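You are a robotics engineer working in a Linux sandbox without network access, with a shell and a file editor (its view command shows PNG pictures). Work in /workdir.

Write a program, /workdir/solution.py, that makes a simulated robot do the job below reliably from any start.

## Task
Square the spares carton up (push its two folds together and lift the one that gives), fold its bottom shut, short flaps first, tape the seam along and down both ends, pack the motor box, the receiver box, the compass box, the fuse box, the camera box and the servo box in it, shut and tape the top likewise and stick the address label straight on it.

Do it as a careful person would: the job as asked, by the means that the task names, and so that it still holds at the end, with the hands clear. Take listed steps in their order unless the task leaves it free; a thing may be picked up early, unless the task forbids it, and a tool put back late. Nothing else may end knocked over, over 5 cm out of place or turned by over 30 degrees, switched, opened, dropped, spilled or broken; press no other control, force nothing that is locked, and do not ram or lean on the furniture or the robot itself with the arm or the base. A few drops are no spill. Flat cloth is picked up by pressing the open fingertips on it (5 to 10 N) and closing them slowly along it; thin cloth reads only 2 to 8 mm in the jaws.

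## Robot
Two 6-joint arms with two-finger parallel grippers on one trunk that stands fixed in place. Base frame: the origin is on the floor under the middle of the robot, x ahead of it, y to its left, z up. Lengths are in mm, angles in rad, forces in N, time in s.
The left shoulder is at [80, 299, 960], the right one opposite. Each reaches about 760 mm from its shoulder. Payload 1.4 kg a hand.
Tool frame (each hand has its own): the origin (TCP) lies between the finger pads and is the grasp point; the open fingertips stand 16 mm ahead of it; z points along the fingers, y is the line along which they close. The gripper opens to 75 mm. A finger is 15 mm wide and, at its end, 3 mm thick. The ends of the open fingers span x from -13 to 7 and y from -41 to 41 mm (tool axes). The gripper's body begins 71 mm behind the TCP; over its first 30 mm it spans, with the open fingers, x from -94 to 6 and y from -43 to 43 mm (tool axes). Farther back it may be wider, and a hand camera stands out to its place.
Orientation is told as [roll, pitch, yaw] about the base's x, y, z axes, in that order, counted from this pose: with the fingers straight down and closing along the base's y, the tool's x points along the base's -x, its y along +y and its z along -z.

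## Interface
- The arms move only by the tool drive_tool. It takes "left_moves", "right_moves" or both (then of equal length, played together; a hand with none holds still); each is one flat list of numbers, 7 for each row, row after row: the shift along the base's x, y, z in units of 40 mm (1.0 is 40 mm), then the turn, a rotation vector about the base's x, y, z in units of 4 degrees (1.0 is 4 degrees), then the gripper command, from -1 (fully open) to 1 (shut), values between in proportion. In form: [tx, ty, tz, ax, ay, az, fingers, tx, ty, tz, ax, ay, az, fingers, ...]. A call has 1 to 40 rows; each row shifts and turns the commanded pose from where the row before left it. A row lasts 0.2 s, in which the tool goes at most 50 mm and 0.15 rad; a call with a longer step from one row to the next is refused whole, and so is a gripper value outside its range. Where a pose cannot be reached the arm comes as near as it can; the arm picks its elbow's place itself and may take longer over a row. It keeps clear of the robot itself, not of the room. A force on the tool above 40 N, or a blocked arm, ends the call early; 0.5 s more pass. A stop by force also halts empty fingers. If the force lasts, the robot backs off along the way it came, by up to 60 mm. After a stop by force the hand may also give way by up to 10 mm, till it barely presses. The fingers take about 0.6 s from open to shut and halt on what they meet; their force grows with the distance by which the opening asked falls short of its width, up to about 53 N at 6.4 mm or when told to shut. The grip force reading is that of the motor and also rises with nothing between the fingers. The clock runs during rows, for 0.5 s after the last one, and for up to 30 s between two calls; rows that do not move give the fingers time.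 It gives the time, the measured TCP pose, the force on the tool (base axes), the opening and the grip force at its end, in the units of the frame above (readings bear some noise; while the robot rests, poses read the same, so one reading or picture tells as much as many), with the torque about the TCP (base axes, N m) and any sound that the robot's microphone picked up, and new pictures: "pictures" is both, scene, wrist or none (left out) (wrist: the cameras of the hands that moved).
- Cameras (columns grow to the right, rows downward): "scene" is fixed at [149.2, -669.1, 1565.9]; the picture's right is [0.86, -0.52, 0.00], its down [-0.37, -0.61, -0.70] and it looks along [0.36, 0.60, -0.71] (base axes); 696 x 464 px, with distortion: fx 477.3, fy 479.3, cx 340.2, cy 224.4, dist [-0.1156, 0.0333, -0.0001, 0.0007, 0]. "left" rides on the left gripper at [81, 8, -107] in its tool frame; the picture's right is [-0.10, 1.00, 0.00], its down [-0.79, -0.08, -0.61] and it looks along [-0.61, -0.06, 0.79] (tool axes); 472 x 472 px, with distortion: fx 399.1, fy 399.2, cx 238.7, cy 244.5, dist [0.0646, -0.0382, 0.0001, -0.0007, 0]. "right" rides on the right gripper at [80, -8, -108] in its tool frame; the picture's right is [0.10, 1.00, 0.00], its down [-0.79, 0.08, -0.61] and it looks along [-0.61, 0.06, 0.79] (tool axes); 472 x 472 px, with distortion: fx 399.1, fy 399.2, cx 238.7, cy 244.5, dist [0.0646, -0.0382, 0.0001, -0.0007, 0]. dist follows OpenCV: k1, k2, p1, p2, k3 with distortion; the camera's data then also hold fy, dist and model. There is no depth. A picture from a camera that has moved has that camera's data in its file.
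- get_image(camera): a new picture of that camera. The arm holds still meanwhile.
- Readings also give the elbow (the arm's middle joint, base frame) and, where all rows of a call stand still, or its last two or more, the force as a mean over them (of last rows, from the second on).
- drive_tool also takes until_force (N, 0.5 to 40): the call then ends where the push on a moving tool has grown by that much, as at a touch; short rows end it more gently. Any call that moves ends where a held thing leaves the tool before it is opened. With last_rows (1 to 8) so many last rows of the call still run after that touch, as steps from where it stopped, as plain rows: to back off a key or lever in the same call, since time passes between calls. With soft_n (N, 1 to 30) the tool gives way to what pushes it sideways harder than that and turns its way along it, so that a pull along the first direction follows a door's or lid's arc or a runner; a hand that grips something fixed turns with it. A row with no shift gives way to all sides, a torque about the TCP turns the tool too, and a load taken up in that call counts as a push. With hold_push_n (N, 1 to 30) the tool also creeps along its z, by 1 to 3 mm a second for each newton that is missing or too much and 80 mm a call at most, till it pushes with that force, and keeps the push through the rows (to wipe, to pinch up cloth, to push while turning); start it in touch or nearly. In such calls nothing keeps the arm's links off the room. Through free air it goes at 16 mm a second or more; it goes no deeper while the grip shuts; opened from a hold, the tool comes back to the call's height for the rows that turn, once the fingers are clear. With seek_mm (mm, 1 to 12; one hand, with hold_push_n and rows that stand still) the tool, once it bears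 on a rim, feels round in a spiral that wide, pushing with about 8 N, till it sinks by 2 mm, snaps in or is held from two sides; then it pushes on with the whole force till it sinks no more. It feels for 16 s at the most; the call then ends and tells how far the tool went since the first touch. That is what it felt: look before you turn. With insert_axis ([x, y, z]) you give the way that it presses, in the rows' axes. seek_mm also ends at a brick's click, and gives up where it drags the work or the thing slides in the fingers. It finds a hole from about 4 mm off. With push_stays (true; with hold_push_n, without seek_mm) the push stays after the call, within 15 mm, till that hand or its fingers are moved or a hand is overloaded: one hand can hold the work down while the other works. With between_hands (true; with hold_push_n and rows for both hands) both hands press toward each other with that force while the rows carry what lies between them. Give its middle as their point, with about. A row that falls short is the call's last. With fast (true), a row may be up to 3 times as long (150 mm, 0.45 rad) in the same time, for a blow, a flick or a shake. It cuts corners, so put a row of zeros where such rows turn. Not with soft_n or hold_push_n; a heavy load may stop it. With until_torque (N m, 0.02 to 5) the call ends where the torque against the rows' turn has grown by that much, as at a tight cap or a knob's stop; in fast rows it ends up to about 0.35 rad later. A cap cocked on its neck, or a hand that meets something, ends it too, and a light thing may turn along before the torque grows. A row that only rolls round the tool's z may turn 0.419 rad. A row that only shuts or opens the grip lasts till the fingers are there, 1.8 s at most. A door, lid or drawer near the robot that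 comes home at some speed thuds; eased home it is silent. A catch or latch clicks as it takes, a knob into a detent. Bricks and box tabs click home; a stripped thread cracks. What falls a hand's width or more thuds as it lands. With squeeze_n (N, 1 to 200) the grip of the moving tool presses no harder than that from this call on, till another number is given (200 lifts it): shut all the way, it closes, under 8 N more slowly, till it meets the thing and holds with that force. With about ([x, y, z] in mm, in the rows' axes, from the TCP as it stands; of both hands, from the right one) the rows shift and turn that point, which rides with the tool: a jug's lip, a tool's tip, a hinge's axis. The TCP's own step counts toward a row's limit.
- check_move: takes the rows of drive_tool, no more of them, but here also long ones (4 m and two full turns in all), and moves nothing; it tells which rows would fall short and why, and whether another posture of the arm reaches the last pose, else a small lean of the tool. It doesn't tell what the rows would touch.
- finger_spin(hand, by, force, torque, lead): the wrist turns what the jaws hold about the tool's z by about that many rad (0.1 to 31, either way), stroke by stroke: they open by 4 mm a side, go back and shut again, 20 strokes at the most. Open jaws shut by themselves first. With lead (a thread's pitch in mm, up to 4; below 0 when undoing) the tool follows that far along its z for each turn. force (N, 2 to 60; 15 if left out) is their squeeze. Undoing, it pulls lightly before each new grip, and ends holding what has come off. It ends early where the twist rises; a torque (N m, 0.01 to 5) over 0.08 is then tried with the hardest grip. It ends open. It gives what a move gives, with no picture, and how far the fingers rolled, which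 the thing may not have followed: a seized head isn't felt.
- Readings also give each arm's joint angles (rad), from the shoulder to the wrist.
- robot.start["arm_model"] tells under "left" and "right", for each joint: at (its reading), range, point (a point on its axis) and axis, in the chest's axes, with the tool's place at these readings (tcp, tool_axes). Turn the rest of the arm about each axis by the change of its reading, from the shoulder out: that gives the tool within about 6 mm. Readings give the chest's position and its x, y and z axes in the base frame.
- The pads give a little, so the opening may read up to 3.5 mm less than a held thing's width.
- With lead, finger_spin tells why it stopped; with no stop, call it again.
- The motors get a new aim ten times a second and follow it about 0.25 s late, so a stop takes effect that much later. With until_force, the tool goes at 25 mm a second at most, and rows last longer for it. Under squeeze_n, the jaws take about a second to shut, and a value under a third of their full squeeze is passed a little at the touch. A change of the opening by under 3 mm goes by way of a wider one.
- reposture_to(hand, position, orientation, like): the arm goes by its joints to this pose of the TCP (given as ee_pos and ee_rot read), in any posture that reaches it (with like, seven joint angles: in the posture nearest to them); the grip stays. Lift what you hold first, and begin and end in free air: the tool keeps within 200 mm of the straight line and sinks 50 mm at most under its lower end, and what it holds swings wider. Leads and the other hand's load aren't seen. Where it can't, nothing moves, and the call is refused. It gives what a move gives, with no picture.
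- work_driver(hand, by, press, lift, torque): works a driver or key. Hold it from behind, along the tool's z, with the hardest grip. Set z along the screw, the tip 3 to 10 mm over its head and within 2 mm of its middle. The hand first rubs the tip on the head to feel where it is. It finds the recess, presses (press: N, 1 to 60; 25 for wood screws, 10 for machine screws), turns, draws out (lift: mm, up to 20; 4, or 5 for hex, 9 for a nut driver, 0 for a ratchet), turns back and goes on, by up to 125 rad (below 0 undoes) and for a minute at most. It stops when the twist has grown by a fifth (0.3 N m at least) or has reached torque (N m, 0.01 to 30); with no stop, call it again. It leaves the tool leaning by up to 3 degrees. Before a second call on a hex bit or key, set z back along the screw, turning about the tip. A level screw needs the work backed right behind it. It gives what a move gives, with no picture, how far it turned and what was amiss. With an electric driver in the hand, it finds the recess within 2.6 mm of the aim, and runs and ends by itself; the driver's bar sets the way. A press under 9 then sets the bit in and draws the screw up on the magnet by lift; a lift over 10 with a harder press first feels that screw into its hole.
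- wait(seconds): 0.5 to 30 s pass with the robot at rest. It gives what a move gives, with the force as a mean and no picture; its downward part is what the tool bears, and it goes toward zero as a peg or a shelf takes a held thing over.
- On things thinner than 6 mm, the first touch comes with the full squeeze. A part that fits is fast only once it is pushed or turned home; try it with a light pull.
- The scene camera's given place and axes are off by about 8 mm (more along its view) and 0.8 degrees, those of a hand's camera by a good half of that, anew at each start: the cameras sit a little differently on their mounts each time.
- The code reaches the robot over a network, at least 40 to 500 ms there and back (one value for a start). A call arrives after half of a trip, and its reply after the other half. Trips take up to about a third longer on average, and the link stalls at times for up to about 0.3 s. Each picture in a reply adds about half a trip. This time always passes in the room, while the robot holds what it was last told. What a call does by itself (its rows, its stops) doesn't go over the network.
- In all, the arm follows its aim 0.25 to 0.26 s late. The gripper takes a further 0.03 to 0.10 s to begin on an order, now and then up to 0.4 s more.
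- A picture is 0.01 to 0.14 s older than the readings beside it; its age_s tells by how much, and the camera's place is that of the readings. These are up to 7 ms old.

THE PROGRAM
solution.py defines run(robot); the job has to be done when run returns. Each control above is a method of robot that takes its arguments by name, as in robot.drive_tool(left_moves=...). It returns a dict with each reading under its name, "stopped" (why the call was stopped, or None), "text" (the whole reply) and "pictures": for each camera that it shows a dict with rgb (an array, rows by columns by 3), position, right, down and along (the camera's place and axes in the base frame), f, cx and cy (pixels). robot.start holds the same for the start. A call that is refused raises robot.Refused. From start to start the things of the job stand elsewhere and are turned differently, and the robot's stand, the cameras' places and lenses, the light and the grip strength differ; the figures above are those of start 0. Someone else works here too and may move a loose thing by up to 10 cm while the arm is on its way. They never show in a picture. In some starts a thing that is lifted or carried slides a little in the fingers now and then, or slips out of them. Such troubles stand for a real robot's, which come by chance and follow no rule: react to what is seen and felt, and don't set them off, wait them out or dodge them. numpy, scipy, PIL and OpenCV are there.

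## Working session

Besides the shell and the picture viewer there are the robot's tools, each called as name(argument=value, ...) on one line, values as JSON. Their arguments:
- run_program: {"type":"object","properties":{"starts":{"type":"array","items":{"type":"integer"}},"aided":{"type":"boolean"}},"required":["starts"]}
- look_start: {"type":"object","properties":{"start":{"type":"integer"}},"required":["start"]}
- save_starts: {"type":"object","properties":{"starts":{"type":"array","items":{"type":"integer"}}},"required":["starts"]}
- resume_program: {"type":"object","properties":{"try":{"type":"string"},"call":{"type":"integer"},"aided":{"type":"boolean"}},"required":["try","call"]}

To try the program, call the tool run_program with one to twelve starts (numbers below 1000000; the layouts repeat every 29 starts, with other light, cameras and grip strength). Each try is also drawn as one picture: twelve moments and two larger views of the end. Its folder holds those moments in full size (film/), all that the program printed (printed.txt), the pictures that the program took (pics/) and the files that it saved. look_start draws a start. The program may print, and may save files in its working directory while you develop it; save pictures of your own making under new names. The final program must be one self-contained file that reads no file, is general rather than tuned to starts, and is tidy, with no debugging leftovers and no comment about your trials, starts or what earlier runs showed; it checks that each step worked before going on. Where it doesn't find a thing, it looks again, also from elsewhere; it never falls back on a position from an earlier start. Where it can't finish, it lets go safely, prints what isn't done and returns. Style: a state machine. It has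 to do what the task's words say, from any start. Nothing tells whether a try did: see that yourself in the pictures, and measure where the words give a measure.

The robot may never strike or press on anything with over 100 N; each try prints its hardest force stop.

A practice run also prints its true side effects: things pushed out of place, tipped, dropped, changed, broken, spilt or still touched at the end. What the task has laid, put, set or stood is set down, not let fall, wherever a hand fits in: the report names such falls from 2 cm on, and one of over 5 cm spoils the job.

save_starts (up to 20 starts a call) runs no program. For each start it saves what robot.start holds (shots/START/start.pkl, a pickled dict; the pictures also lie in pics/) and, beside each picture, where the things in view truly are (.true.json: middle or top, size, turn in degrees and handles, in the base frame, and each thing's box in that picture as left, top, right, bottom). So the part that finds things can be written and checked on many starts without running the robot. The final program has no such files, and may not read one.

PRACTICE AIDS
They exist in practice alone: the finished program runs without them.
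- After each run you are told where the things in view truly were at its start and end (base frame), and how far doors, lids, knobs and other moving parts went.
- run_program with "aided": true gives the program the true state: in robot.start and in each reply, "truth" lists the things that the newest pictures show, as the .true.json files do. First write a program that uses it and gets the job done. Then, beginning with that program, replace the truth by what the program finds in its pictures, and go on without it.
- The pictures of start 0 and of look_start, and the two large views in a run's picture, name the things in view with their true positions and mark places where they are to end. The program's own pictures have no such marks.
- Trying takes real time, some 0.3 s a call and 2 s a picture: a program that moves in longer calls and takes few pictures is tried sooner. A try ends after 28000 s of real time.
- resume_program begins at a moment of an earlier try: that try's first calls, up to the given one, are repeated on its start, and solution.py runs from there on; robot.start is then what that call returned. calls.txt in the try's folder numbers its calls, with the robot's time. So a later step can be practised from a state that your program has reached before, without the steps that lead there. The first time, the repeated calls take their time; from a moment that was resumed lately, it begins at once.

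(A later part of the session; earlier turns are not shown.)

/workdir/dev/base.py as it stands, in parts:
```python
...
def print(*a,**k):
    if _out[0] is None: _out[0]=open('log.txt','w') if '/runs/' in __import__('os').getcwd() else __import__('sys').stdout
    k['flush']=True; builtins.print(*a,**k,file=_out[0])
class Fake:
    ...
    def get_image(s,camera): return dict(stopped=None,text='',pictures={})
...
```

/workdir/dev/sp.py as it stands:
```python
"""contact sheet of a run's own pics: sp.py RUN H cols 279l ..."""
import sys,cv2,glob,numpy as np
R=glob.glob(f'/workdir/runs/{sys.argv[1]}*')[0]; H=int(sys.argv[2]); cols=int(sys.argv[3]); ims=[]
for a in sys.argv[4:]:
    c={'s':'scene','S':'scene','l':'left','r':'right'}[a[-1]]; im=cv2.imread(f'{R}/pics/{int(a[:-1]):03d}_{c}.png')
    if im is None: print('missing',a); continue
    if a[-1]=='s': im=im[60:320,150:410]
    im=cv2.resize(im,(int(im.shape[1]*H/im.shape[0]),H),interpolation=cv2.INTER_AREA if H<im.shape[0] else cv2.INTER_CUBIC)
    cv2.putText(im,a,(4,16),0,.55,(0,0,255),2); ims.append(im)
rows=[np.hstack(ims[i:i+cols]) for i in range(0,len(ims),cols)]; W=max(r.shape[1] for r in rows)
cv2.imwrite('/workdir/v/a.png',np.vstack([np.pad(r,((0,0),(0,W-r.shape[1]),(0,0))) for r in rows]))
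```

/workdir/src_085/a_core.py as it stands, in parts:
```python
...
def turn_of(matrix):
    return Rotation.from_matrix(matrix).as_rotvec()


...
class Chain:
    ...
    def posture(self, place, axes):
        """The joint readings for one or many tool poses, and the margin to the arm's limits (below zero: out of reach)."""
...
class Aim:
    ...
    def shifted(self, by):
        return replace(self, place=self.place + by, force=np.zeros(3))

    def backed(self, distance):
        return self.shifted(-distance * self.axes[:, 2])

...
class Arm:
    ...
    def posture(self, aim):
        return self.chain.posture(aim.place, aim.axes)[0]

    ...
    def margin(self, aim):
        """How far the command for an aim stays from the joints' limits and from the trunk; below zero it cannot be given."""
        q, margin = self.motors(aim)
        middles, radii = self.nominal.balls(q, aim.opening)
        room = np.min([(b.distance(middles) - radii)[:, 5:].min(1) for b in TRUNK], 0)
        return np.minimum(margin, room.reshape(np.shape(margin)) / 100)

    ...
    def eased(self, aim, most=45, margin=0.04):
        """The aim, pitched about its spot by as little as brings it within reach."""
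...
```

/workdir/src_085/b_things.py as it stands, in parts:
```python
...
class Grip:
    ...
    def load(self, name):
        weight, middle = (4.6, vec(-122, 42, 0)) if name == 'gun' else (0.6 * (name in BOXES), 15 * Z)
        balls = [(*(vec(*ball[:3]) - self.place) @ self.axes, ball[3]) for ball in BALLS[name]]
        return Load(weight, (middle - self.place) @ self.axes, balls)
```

resume_program(try="086_start230", call=512, aided=true)

```text
start 230: the program ran to its end; ended at 951 s after 3 calls; force stops 2, the hardest at 54 N; side effects: spares tape gun on the floor; spares carton back top is still touched; spares carton front top is still touched; picture: runs/087_start230/film.png
truly, at the start (base frame, mm): spares carton middle [467.0, 146.0, 742.0], turned -67.0 degrees; motor box middle [657.0, 297.0, 759.0], turned 73.0 degrees; spares carton inside top [426.0, 129.0, 823.0], turned -67.0 degrees; receiver box middle [470.0, 574.0, 752.0], turned -64.0 degrees; compass box middle [740.0, 381.0, 754.0], turned 3.0 degrees; fuse box middle [434.0, 389.0, 753.0], turned -83.0 degrees; camera box middle [568.0, 533.0, 758.0], turned -78.0 degrees; servo box middle [536.0, 355.0, 754.0], turned -1.0 degrees; address label middle [524.0, -400.0, 815.0], turned -78.0 degrees; spares carton back bottom flap middle [447.0, -37.0, 751.0], turned to 0.0 degrees (shut 90.0, open 0.0); spares carton front bottom flap middle [383.0, 110.0, 742.0], turned to 0.0 degrees (shut 90.0, open 0.0); spares carton left bottom flap middle [375.0, 139.0, 748.0], turned to 0.0 degrees (shut 90.0, open 0.0); spares carton right bottom flap middle [462.0, -63.0, 745.0], turned to -0.0 degrees (shut 90.0, open 0.0); spares carton back wall middle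 [530.0, -1.0, 751.0], turned to 178.0 degrees (shut 90.0, open 0.0); spares carton left wall middle [455.0, 174.0, 748.0], turned to 2.0 degrees (shut 90.0, open 0.0); spares carton left top flap middle [535.0, 209.0, 748.0], turned to 0.0 degrees (shut 90.0, open 0.0)
truly, at the end (base frame, mm): spares carton middle [485.0, 40.0, 792.0], turned -42.0 degrees; address label middle [524.0, -400.0, 815.0], turned -78.0 degrees; spares carton left top flap middle [381.0, 26.0, 836.0], turned to 94.3 degrees (shut 90.0, open 0.0); spares carton back top flap middle [408.0, -56.0, 845.0], turned to 86.7 degrees (shut 90.0, open 0.0); spares carton front top flap middle [458.0, 10.0, 845.0], turned to 87.0 degrees (shut 90.0, open 0.0); spares carton right top flap middle [485.0, -72.0, 836.0], turned to 94.6 degrees (shut 90.0, open 0.0); spares carton back wall middle [381.0, -86.0, 792.0], turned to 92.4 degrees (shut 90.0, open 0.0); spares carton right wall middle [516.0, -98.0, 792.0], turned to 87.6 degrees (shut 90.0, open 0.0); label feeder middle [550.0, -395.0, 777.0], turned -78.0 degrees; carton leaflet middle [843.0, 62.0, 873.0], turned -86.0 degrees
truly, parts that move: spares carton back bottom flap turns from 90 (shut) to 0 (open) degrees: 0 at the start, -0.8 to 90.4 on the way, 90 at the end; spares carton front bottom flap turns from 90 (shut) to 0 (open) degrees: 0 at the start, -1.3 to 90.5 on the way, 90 at the end; spares carton left bottom flap turns from 90 (shut) to 0 (open) degrees: 0 at the start, 0 to 172 on the way, 89.7 at the end; spares carton right bottom flap turns from 90 (shut) to 0 (open) degrees: -0 at the start, -0 to 172 on the way, 89.8 at the end; spares carton back wall turns from 90 (shut) to 0 (open) degrees: 178 at the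 start, 45 to 178 on the way, 92.4 at the end; spares carton left wall turns from 90 (shut) to 0 (open) degrees: 2 at the start, 2 to 135 on the way, 87.6 at the end; spares carton left top flap turns from 90 (shut) to 0 (open) degrees: 0 at the start, -113.1 to 172 on the way, 94.3 at the end; spares carton front top flap turns from 90 (shut) to 0 (open) degrees: 0 at the start, 0 to 90.4 on the way, 87 at the end
{'stopped': 'stopped in row 37 (right hand): the force on the tool passed its limit at 40 N (the readings are from after the stop); the commanded pose is now the measured one', 'clock': 950.1, 'right_ee_pos': [411.6, -558.1, 777.0], 'right_ee_rot': [0.815, 0.414, -2.529], 'right_ft_force': [0.1, -0.6, 1.7], 'right_torque': [0.1, 0.01, 0.01], 'right_width': 74.6, 'right_grip_force': 0.0, 'right_joint angles': [-0.777, 0.719, 0.0, 2.478, -0.939, 1.431, 1.998], 'right_elbow': [198.0, -436.1, 1158.9], 'stopped in row 37 (right hand)': 'the force on the tool passed its limit at 40 N (the readings are from after the stop); the commanded pose is now the measured one'}
[('motor box', [408.0, -44.0, 790.0], None), ('receiver box', [391.0, -26.0, 759.0], None), ('compass box', [475.0, -24.0, 761.0], None), ('fuse box', [433.0, -67.0, 760.0], None), ('servo box', [434.0, 14.0, 760.0], None), ('address label', [524.0, -400.0, 815.0], None)]
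[('motor box', [408.0, -44.0, 790.0], None), ('receiver box', [391.0, -26.0, 759.0], None), ('compass box', [475.0, -24.0, 761.0], None), ('fuse box', [433.0, -67.0, 760.0], None), ('servo box', [434.0, 14.0, 760.0], None), ('address label', [524.0, -400.0, 815.0], None)]
[('address label', [524.0, -400.0, 815.0], None), ('label feeder', [550.0, -395.0, 777.0], None)]
```

```bash
cd /workdir; ls runs/086_start230/pics | grep scene.png | sed 's/_scene.png//' | tr '\n' ' '; ls runs/087_start230/pics runs/087_start230/film; awk '$2>400 && $2<490' runs/086_start230/calls.txt | sed 's/ s drive_tool/d/; s/ s get_image/I/' | tr '\n' ';'
```

```text
000 037 040 049 052 059 068 072 083 095 111 117 133 138 162 178 197 213 227 234 237 261 275 280 285 299 315 326 334 337 349 351 355 372 374 378 395 397 401 418 420 424 441 444 456 458 462 479 481 485 495 498 503 519 534 548 560 563 566 569 572 582 585 588 591 594 601 604 607 610 613 622 625 628 631 634 645 648 651 654 657 runs/087_start230/film:
00_0s.png
01_39s.png
02_68s.png
03_112s.png
04_169s.png
05_245s.png
06_306s.png
07_428s.png
08_608s.png
09_791s.png
10_879s.png
11_951s.png

runs/087_start230/pics:
566_scene.json
566_scene.png
567_right.json
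567_right.png
568_left.json
568_left.png
203 404.7d;204 404.8I;205 405.1I;206 405.3I;207 408.0d;208 409.0d;209 410.1d;210 411.9d;211 413.4d;212 417.6d;213 418.9d;214 420.1d;215 424.6d;216 427.6d;217 430.6d;218 433.7d;219 438.3d;220 440.0d;221 441.4d;222 443.4d;223 445.6d;224 447.5d;225 454.5d;226 454.6I;227 454.9I;228 458.7d;229 459.8d;230 461.6d;231 463.4d;232 464.2d;233 465.4d;234 466.4d;235 467.4d;236 468.8d;237 478.4d;238 481.4d;239 481.6I;240 481.8I;241 485.2d;242 485.3I;243 488.1d;244 488.2I;245 488.4I;
```

View /workdir/runs/087_start230/film.png

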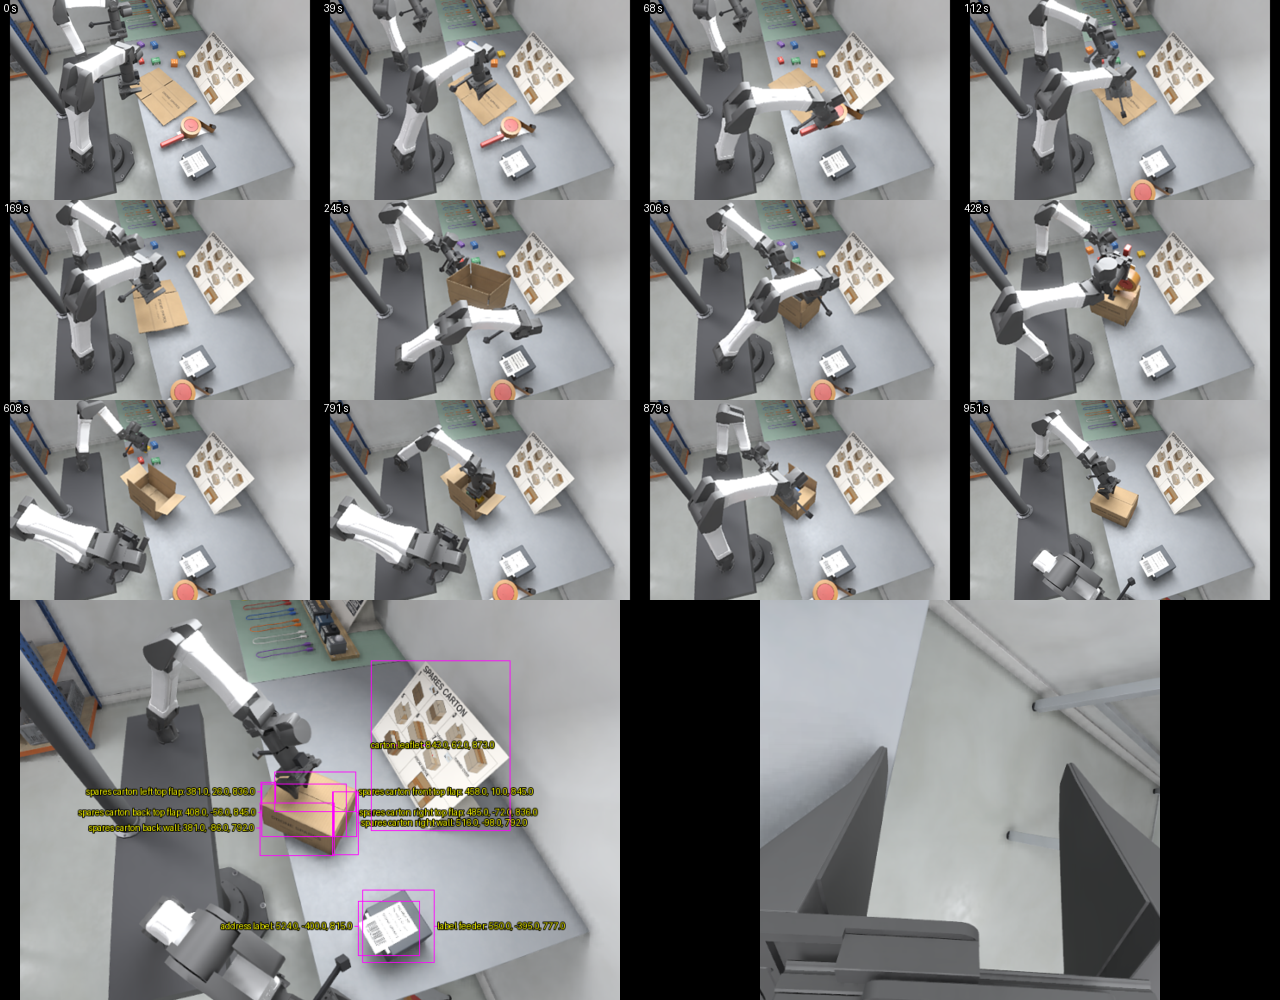

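```bash
cd /workdir; cat > solution.py <<'E'
def run(robot):
    print({k:v for k,v in robot.start.items() if k.startswith(('right_','clock','stopped '))})
    for c in ('scene','right'):
        r=robot.get_image(camera=c)
        print([{k:v for k,v in t.items() if k!='box'} for t in r.get('truth') or [] if 'gun' in t['name']])
E
python3 dev/sp.py 086_start230 330 3 071r 082r 233r 260r 274r 559r
```

```text
missing 071r[ WARN:0@0.008] global loadsave.cpp:275 findDecoder imread_('/workdir/runs/086_start230/pics/071_right.png'): can't open/read file: check file path/integrity
```

resume_program(try="086_start230", call=231, aided=true)

```text
start 230: the program ran to its end; ended at 464 s after 2 calls; force stops 1, the hardest at 54 N; side effects: none; picture: runs/088_start230/film.png
truly, at the start (base frame, mm): spares carton middle [467.0, 146.0, 742.0], turned -67.0 degrees; motor box middle [657.0, 297.0, 759.0], turned 73.0 degrees; spares carton inside top [426.0, 129.0, 823.0], turned -67.0 degrees; receiver box middle [470.0, 574.0, 752.0], turned -64.0 degrees; compass box middle [740.0, 381.0, 754.0], turned 3.0 degrees; fuse box middle [434.0, 389.0, 753.0], turned -83.0 degrees; camera box middle [568.0, 533.0, 758.0], turned -78.0 degrees; servo box middle [536.0, 355.0, 754.0], turned -1.0 degrees; address label middle [524.0, -400.0, 815.0], turned -78.0 degrees; spares carton back bottom flap middle [447.0, -37.0, 751.0], turned to 0.0 degrees (shut 90.0, open 0.0); spares carton front bottom flap middle [383.0, 110.0, 742.0], turned to 0.0 degrees (shut 90.0, open 0.0); spares carton left bottom flap middle [375.0, 139.0, 748.0], turned to 0.0 degrees (shut 90.0, open 0.0); spares carton right bottom flap middle [462.0, -63.0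, 745.0], turned to -0.0 degrees (shut 90.0, open 0.0); spares carton back wall middle [530.0, -1.0, 751.0], turned to 178.0 degrees (shut 90.0, open 0.0); spares carton left wall middle [455.0, 174.0, 748.0], turned to 2.0 degrees (shut 90.0, open 0.0); spares carton left top flap middle [535.0, 209.0, 748.0], turned to 0.0 degrees (shut 90.0, open 0.0)
truly, at the end (base frame, mm): spares carton middle [376.0, -83.0, 871.0], turned -41.0 degrees; motor box middle [373.0, 517.0, 759.0], turned -161.0 degrees; spares carton inside top [429.0, -21.0, 916.0], turned -41.0 degrees; receiver box middle [470.0, 574.0, 752.0], turned -64.0 degrees; compass box middle [740.0, 381.0, 754.0], turned 3.0 degrees; fuse box middle [434.0, 389.0, 753.0], turned -83.0 degrees; servo box middle [536.0, 355.0, 754.0], turned -1.0 degrees; address label middle [524.0, -400.0, 815.0], turned -78.0 degrees; red tape gun middle [417.0, -524.0, 769.0], turned 16.0 degrees; spares carton back bottom flap middle [461.0, 6.0, 922.0], turned to 90.4 degrees (shut 90.0, open 0.0); spares carton left bottom flap middle [376.0, 22.0, 915.0], turned to 94.9 degrees (shut 90.0, open 0.0); spares carton back wall middle [487.0, 37.0, 871.0], turned to 92.4 degrees (shut 90.0, open 0.0); spares carton left wall middle [347.0, 50.0, 871.0], turned to 87.6 degrees (shut 90.0, open 0.0); spares carton front bottom flap middle [402.0, -52.0, 922.0], turned to 90.4 degrees (shut 90.0, open 0.0); spares carton right bottom flap middle [487.0, -68.0, 915.0], turned to 94.8 degrees (shut 90.0, open 0.0); spares carton left top flap middle [347.0, 50.0, 784.0], turned to 0.0 degrees (shut 90.0, open 0.0)
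truly, parts that move: spares carton back bottom flap turns from 90 (shut) to 0 (open) degrees: 0 at the start, -0.8 to 90.4 on the way, 90.4 at the end; spares carton front bottom flap turns from 90 (shut) to 0 (open) degrees: 0 at the start, -1.3 to 90.5 on the way, 90.4 at the end; spares carton left bottom flap turns from 90 (shut) to 0 (open) degrees: 0 at the start, 0 to 172 on the way, 94.9 at the end; spares carton right bottom flap turns from 90 (shut) to 0 (open) degrees: -0 at the start, -0 to 172 on the way, 94.8 at the end; spares carton back wall turns from 90 (shut) to 0 (open) degrees: 178 at the start, 45 to 178 on the way, 92.4 at the end; spares carton left wall turns from 90 (shut) to 0 (open) degrees: 2 at the start, 2 to 135 on the way, 87.6 at the end; spares carton left top flap turns from 90 (shut) to 0 (open) degrees: 0 at the start, 0 to 0 on the way, 0 at the end; spares carton front top flap turns from 90 (shut) to 0 (open) degrees: 0 at the start, 0 to 3.5 on the way, 0.5 at the end
{'clock': 463.4, 'right_ee_pos': [359.6, -537.8, 765.7], 'right_ee_rot': [0.299, 0.218, -2.758], 'right_ft_force': [0.1, -0.4, 1.4], 'right_torque': [0.01, -0.01, -0.02], 'right_width': 74.6, 'right_grip_force': 0.0, 'right_joint angles': [-0.812, 0.487, 0.0, 2.328, -0.031, 1.485, 1.993], 'right_elbow': [159.0, -404.1, 1192.9], 'stopped in row 6 (right hand)': 'the force on the tool passed its limit at 54 N (the readings are from after the stop); the commanded pose is now the measured one'}
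[{'name': 'red tape gun', 'centre': [417.0, -524.0, 769.0], 'size': [307.0, 125.0, 58.0], 'yaw': 16.0, 'tilt': 0, 'foot_top_z': [740.0, 798.0], 'handles': [[332.0, -566.0, 769.0]]}]
[{'name': 'red tape gun', 'centre': [417.0, -524.0, 769.0], 'size': [307.0, 125.0, 58.0], 'yaw': 16.0, 'tilt': 0, 'foot_top_z': [740.0, 798.0], 'handles': [[332.0, -566.0, 769.0]]}]
```

View /workdir/v/a.png

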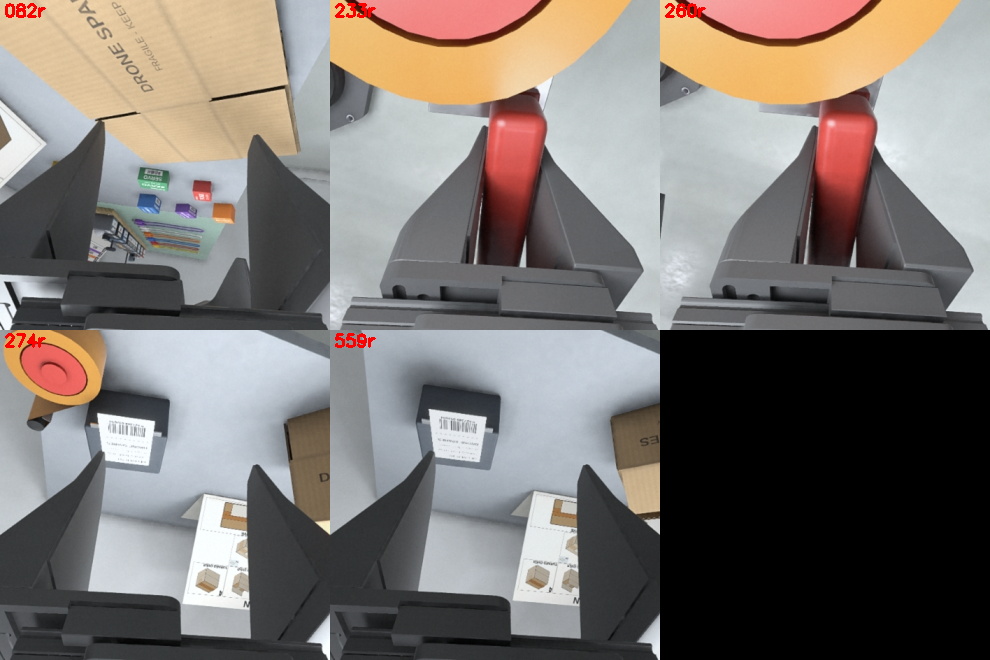

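View /workdir/runs/088_start230/film.png

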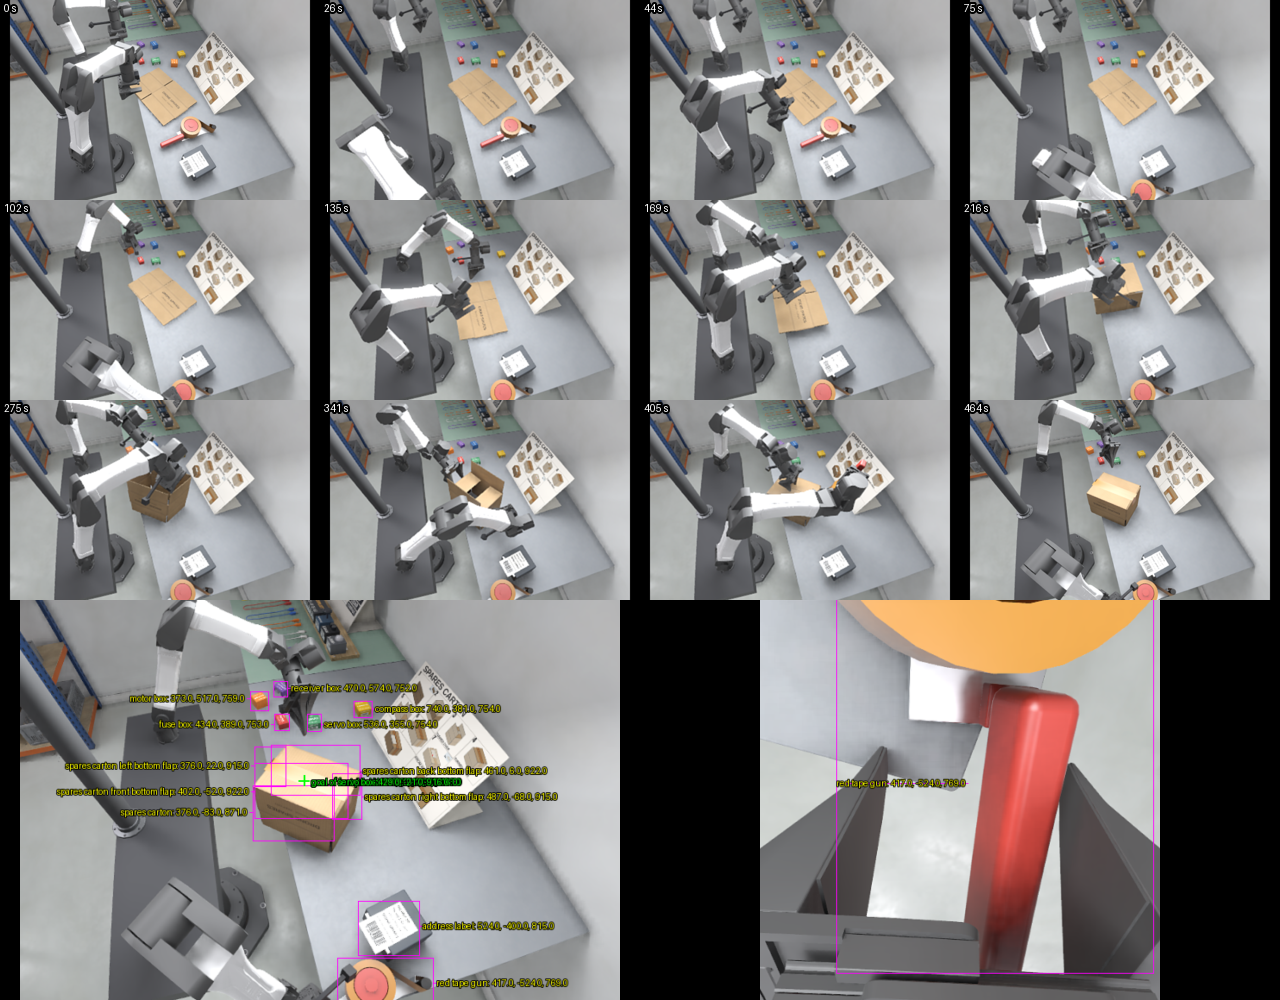

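```bash
cd /workdir; sed -n 95,200p src/a_core.py
```

```text
    half: np.ndarray
    tint: str = ''
    radii: tuple = ()

    def distance(self, points):
        over = abs((points - self.middle) @ self.axes) - self.half
        return norm(np.maximum(over, 0), axis=-1) + np.minimum(over.max(-1), 0)

    def corners(self):
        local = np.sign(GLOBE) * (self.half - self.radii) + GLOBE * self.radii if self.radii else CUBE * self.half
        return self.middle + local @ self.axes.T

    def hides(self, eye, points):
        start, rays = (eye - self.middle) @ self.axes, (points - eye) @ self.axes + 1e-9
        near, far = np.sort([(-self.half - start) / rays, (self.half - start) / rays], axis=0)
        return np.maximum(near.max(-1), 0) < np.minimum(far.min(-1), 1 - 2 / norm(rays, axis=-1))


def block(middle, size, tint='', radii=()):
    return Block(vec(*middle), np.eye(3), vec(*size) / 2, tint, radii)


# ---------------------------------------------------------------- the arms

JOINT_LOW = vec(-2.55, -1.536, 0.44, -1.536, -1.536, -2.059)
JOINT_HIGH = vec(2.55, 2.059, 3.054, 1.536, 1.536, 2.059)
STIFFNESS = vec(80, 80, 80, 10, 10, 10) * 1000
FRICTION = rad([0.2, 0.33, 0.42, 0.2, 0.3, 0.25])
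STRIDE = vec(450, 450, 400, 260, 200, 150)
FLANGE = np.array([[0, 0, 1], [0, 1, 0], [-1, 0, 0.]])
TIP = vec(-3, 0, 16)
TRUNK = [block((0, 0, 832), (344, 910, 104)), block((-70, 0, 1340), (200, 160, 920)),
         *(block((60, 300 * sign, 920), (140, 130, 70)) for sign in (1, -1))]
FINGER_BALLS = [(x, y, z, r) for z, y, r, xs in [(12, 1, 4, (-9, 3)), (-4, 2, 6, (-16, -7, 1)), (-22, 4, 8, (-25, -13, -1)),
                                                 (-42, 7, 11, (-38, -21, -4)), (-63, 13, 14, (-80, -55, -31, -7))] for x in xs]


class Chain:
    """The links of an arm, given the errors of its six joint readings, of its foot's place and of its foot's tilt."""

    def __init__(self, side, errors=np.zeros(11)):
        self.side, self.offsets = side, errors[..., :6]
        self.foot = vec(60, 300 * SIDE[side], 960) + errors[..., 6:9]
        self.stand = about(0, errors[..., 9]) @ about(1, errors[..., 10])

    def links(self, q):
        """Places and axes of the shoulder, elbow, both wrist joints and the tool, for one or many postures."""
        q = np.moveaxis(q + self.offsets, -1, 0)
        base = self.stand @ about(2, q[0])
        upper = base @ about(1, q[1])
        fore = upper @ about(1, q[2] - np.pi / 2)
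        wrist = fore @ about(1, q[3])
        hand = wrist @ about(2, q[4]) @ about(0, q[5])
        axes = [upper, fore, wrist, hand, hand @ FLANGE]
        places = [self.foot + base @ vec(20, 0, 0)]
        for matrix, step in zip(axes, [(0, 0, 264), (245, 0, 60), (74, 0, 0), (166.35, 0, -44)]):
            places.append(places[-1] + matrix @ vec(*step))
        return places, axes

    def tool(self, q):
        places, axes = self.links(q)
        return places[-1], axes[-1]

    def posture(self, place, axes):
        """The joint readings for one or many tool poses, and the margin to the arm's limits (below zero: out of reach)."""
        w = np.moveaxis((place - 166.35 * axes[..., 2] - 44 * axes[..., 0] - self.foot) @ self.stand, -1, 0)
        yaw = np.arctan2(w[1], w[0])
        m = np.moveaxis(about(2, -yaw) @ self.stand.T @ axes @ FLANGE.T, (-2, -1), (0, 1))
        pitch = (np.arctan2(-m[2, 0], m[0, 0]) + 2) % (2 * np.pi) - 2
        r, z = np.hypot(w[0], w[1]) - 20 - 74 * cos(pitch), w[2] + 74 * sin(pitch)
        upper, fore, reach = 264.0, np.hypot(245, 60), np.hypot(r, z)
        bend = np.arccos(np.clip((reach ** 2 - upper ** 2 - fore ** 2) / (2 * upper * fore), -1, 1))
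        shoulder = np.arctan2(r, z) - np.arctan2(fore * sin(bend), upper + fore * cos(bend))
        elbow = bend + np.arctan2(60, 245)
        q = np.stack([yaw, shoulder, elbow, pitch - shoulder - elbow + np.pi / 2,
                      np.arcsin(np.clip(m[1, 0], -1, 1)), np.arctan2(-m[1, 2], m[1, 1])], -1) - self.offsets
        return q, np.minimum(joint_margin(q), (upper + fore - reach - 4) / 100)

    def torques(self, q, point, force):
        """What the joints must give, in one or many postures, for a force that is exerted at a point of the tool frame."""
        places, axes = self.links(q)
        spot, level = places[-1] + axes[-1] @ point, axes[0][..., 1]
        joints = zip([self.foot, *places[:4], places[3]], [Z, level, level, level, axes[2][..., 2], axes[3][..., 0]])
        return np.stack([np.cross(shaft, spot - pivot) @ force for pivot, shaft in joints], -1)

    def balls(self, q, opening, extra=()):
        """Balls (middles, radii) that cover the arm, and what it holds, in each of the postures q."""
        hand = [(x, s * (opening / 2 + y), z, r) for x, y, z, r in FINGER_BALLS for s in (1, -1)]
        hand += [(x, y, -85, 16) for x in (-78, -44, -10) for y in (-28, 28)]
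        hand += [(-44, 0, z, 31) for z in (-110, -145, -180)]
        hand += [(x, 8 * SIDE[self.side], -112, r) for x, r in [(5, 7), (25, 7), (45, 7), (65, 7), (86, 18)]]
        groups = [[(0, 0, z, r) for z, r in [(60, 50), (120, 34), (160, 34), (200, 34), (264, 52)]],
                  [(x, 0, 60, r) for x, r in [(35, 42), (95, 30), (140, 30), (185, 30), (245, 44)]],
                  [(40, 0, 45, 30), (74, 0, 65, 36)], [], hand + list(extra)]
        groups = [np.reshape(group, (-1, 4)) for group in groups]
        middles = [place[:, None] + group[:, :3] @ matrix.swapaxes(1, 2)
                   for place, matrix, group in zip(*self.links(np.atleast_2d(q)), groups)]
        return np.concatenate(middles, 1), np.concatenate(groups)[:, 3]


def joint_margin(q):
    return np.minimum(q - JOINT_LOW, JOINT_HIGH - q).min(-1)


@dataclass
class Aim:
```

```bash
cd /workdir; python3 - <<'E'
import sys; sys.path[:0]=['src','dev']
from e_job import *
import pickle,glob
st=pickle.load(open(sorted(glob.glob('shots/*/start.pkl'))[0],'rb'))
st=dict(st); st['right_joint angles']=[-0.812,0.487,0,2.328,0.25,1.485,2.03]
a=Arm('right',st); aim=a.now().backed(20).shifted(45*Z); e=a.eased(aim)
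print(a.margin(aim),a.margin(e),np.degrees(norm(turn_of(e.axes@aim.axes.T))),a.posture(e))
E
python3 dev/sp.py 086_start225 300 4 679r 680S 694r 695S 697r 700r 703r; grep -n -A40 "== peel_label" runs/085_start221/log.txt | cut -c1-170 | head -120
```

```text
0.03505821036565404 0.03505821036565493 3.9999999999999987 [-0.81805343  0.22409703  2.3547993   0.41681102  0.08625795  2.02394179]
340:== peel_label #655 t=1180
341- see[657, 658] NONE feeder[457 -547 815] y-9 sup0.65/215
342- see[660, 657, 661] NONE feeder[457 -547 815] y-9 sup0.64/359
343- see[663, 660, 664] NONE feeder[457 -547 815] y-9 sup0.62/353
344- see[666, 663, 667] NONE feeder[457 -547 815] y-9 sup0.69/291
345-!! TROUBLE the feeder is not to be seen
346-  #671 L[442 168 944] e[0 0 1] F[-1 0 0] w75 R[281 -510 969] e[-2 1 -1] F[1 -1 0] w75 lt=94 rt=95 th=88 
347-  #672 R[282 -511 981] e[0 -1 2] F[0 0 0] w75 lt=94 rt=95 th=88 
348-  #673 R[281 -511 982] e[0 -1 2] F[1 0 0] w75 lt=94 rt=95 th=88 
349-  #674 R[282 -511 982] e[0 -1 2] F[0 0 0] w75 lt=94 rt=95 th=88 
350-  #675 L[445 166 957] e[2 -1 2] F[0 0 -1] w75 lt=94 rt=95 th=88 
351-  #676 L[444 166 957] e[1 -2 2] F[0 0 1] w75 lt=94 rt=95 th=88 
352-  #677 L[442 167 955] e[0 -1 1] F[0 0 0] w75 lt=94 rt=95 th=88 
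353:== peel_label #680 t=1213
354- see[682, 683] NONE feeder[457 -547 815] y-9 sup0.66/196
355- see[685, 682, 686] feeder[458 -549 815] y-9 d[1 -1 0]+0 sup0.82/364
356-  #689 R[386 -541 820] e[-1 0 1] F[0 1 0] w28 lt=94 th=88 
357-  #690 R[389 -542 819] e[2 -1 0] F[0 0 1] w28 lt=94 th=88 
358-  #691 R[388 -541 818] e[1 0 -1] F[0 0 0] w28 lt=94 th=88 
359-  #692 R[410 -540 816] e[-1 2 1] F[-1 1 0] w28 lt=94 th=88 
360-  #693 R[410 -540 818] e[-1 2 3] F[-1 0 2] w0 lt=94 th=88 
361-  #694 R[410 -540 818] e[-1 2 3] F[0 -1 1] w0 lt=94 th=88 
362-  #695 R[374 -533 924] e[-3 4 -1] F[0 0 0] w0 lt=94 th=88 
363-== stick_label #696 t=1241
364-  #698 R[396 -21 914] e[1 -1 -1] F[0 0 0] w0 lt=94 rt=95 th=88 
365- labelfit sup0.97/69 [1 1 -6]
366-  #702 R[393 -27 851] e[0 -5 -4] F[-2 -1 0] w0 rt=95 th=88 
367-  #705 L[396 46 846] e[-4 5 1] F[-1 1 4] w0 rt=95 th=88 
368-  #706 R[396 -26 855] e[3 -4 1] F[-1 0 1] w10 rt=95 th=88 
369-  #707 R[392 -76 862] e[1 -4 -3] F[1 1 -1] w10 rt=95 th=88 
370-  #709 L[434 69 850] e[3 -3 4] F[-1 1 0] w0 rt=95 th=88 
371-  #710 L[432 70 889] e[0 -2 3] F[-3 1 0] w0 rt=95 th=88 
372-== check_label #711 t=1278
373- see[713, 715, 716] NONE carton[452 33 792] D77 sh88 fl[nan nan nan nan 90 95 90 94] sup0.66/335
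374- see[713, 715, 716, 718, 720, 721] NONE carton[452 32 792] D77 sh88 fl[nan 90 nan nan 90 95 90 94] sup0.61/636
375- see[718, 720, 721, 723, 725, 726] NONE carton[452 32 792] D77 sh88 fl[nan 90 nan nan 90 95 90 94] sup0.68/581
376-!! TROUBLE the carton does not look as it should
377-  #730 L[391 174 926] e[-1 0 -1] F[-1 0 0] w75 R[433 -68 957] e[-1 0 0] F[1 0 0] w75 lt=94 rt=95 th=88 
378-  #731 R[434 -67 969] e[2 1 2] F[-1 -1 -1] w75 lt=94 rt=95 th=88 
379-  #732 R[434 -66 970] e[2 1 3] F[0 0 0] w75 lt=94 rt=95 th=88 
380-  #733 R[433 -67 968] e[0 0 2] F[1 0 0] w75 lt=94 rt=95 th=88 
381-  #734 L[394 173 958] e[2 0 2] F[0 0 0] w75 lt=94 rt=95 th=88 
382-  #735 L[394 173 960] e[2 0 4] F[0 0 0] w75 lt=94 rt=95 th=88 
383-  #736 L[393 174 959] e[1 0 2] F[0 0 0] w75 lt=94 rt=95 th=88 
384-== check_label #739 t=1328
385- see[741, 743, 744] NONE carton[452 33 792] D77 sh88 fl[nan nan nan nan 90 95 90 94] sup0.69/318
386- see[741, 743, 744, 746, 748, 749] NONE carton[452 33 792] D77 sh88 fl[nan nan 90 nan 90 95 90 94] sup0.69/637
387- see[746, 748, 749, 751, 753, 754] carton[453 32 793] D77 sh88 fl[84 90 89 90 31 92 27 92] d[0 -1 0]+0 true sh88 fl[. . 90 . 90 95 90 94] sup0.70/613
388- see[756, 757] label[422 22 846] y75 d[2 2 1]+0 sup1.00/47
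389-== end #759 t=1369
```

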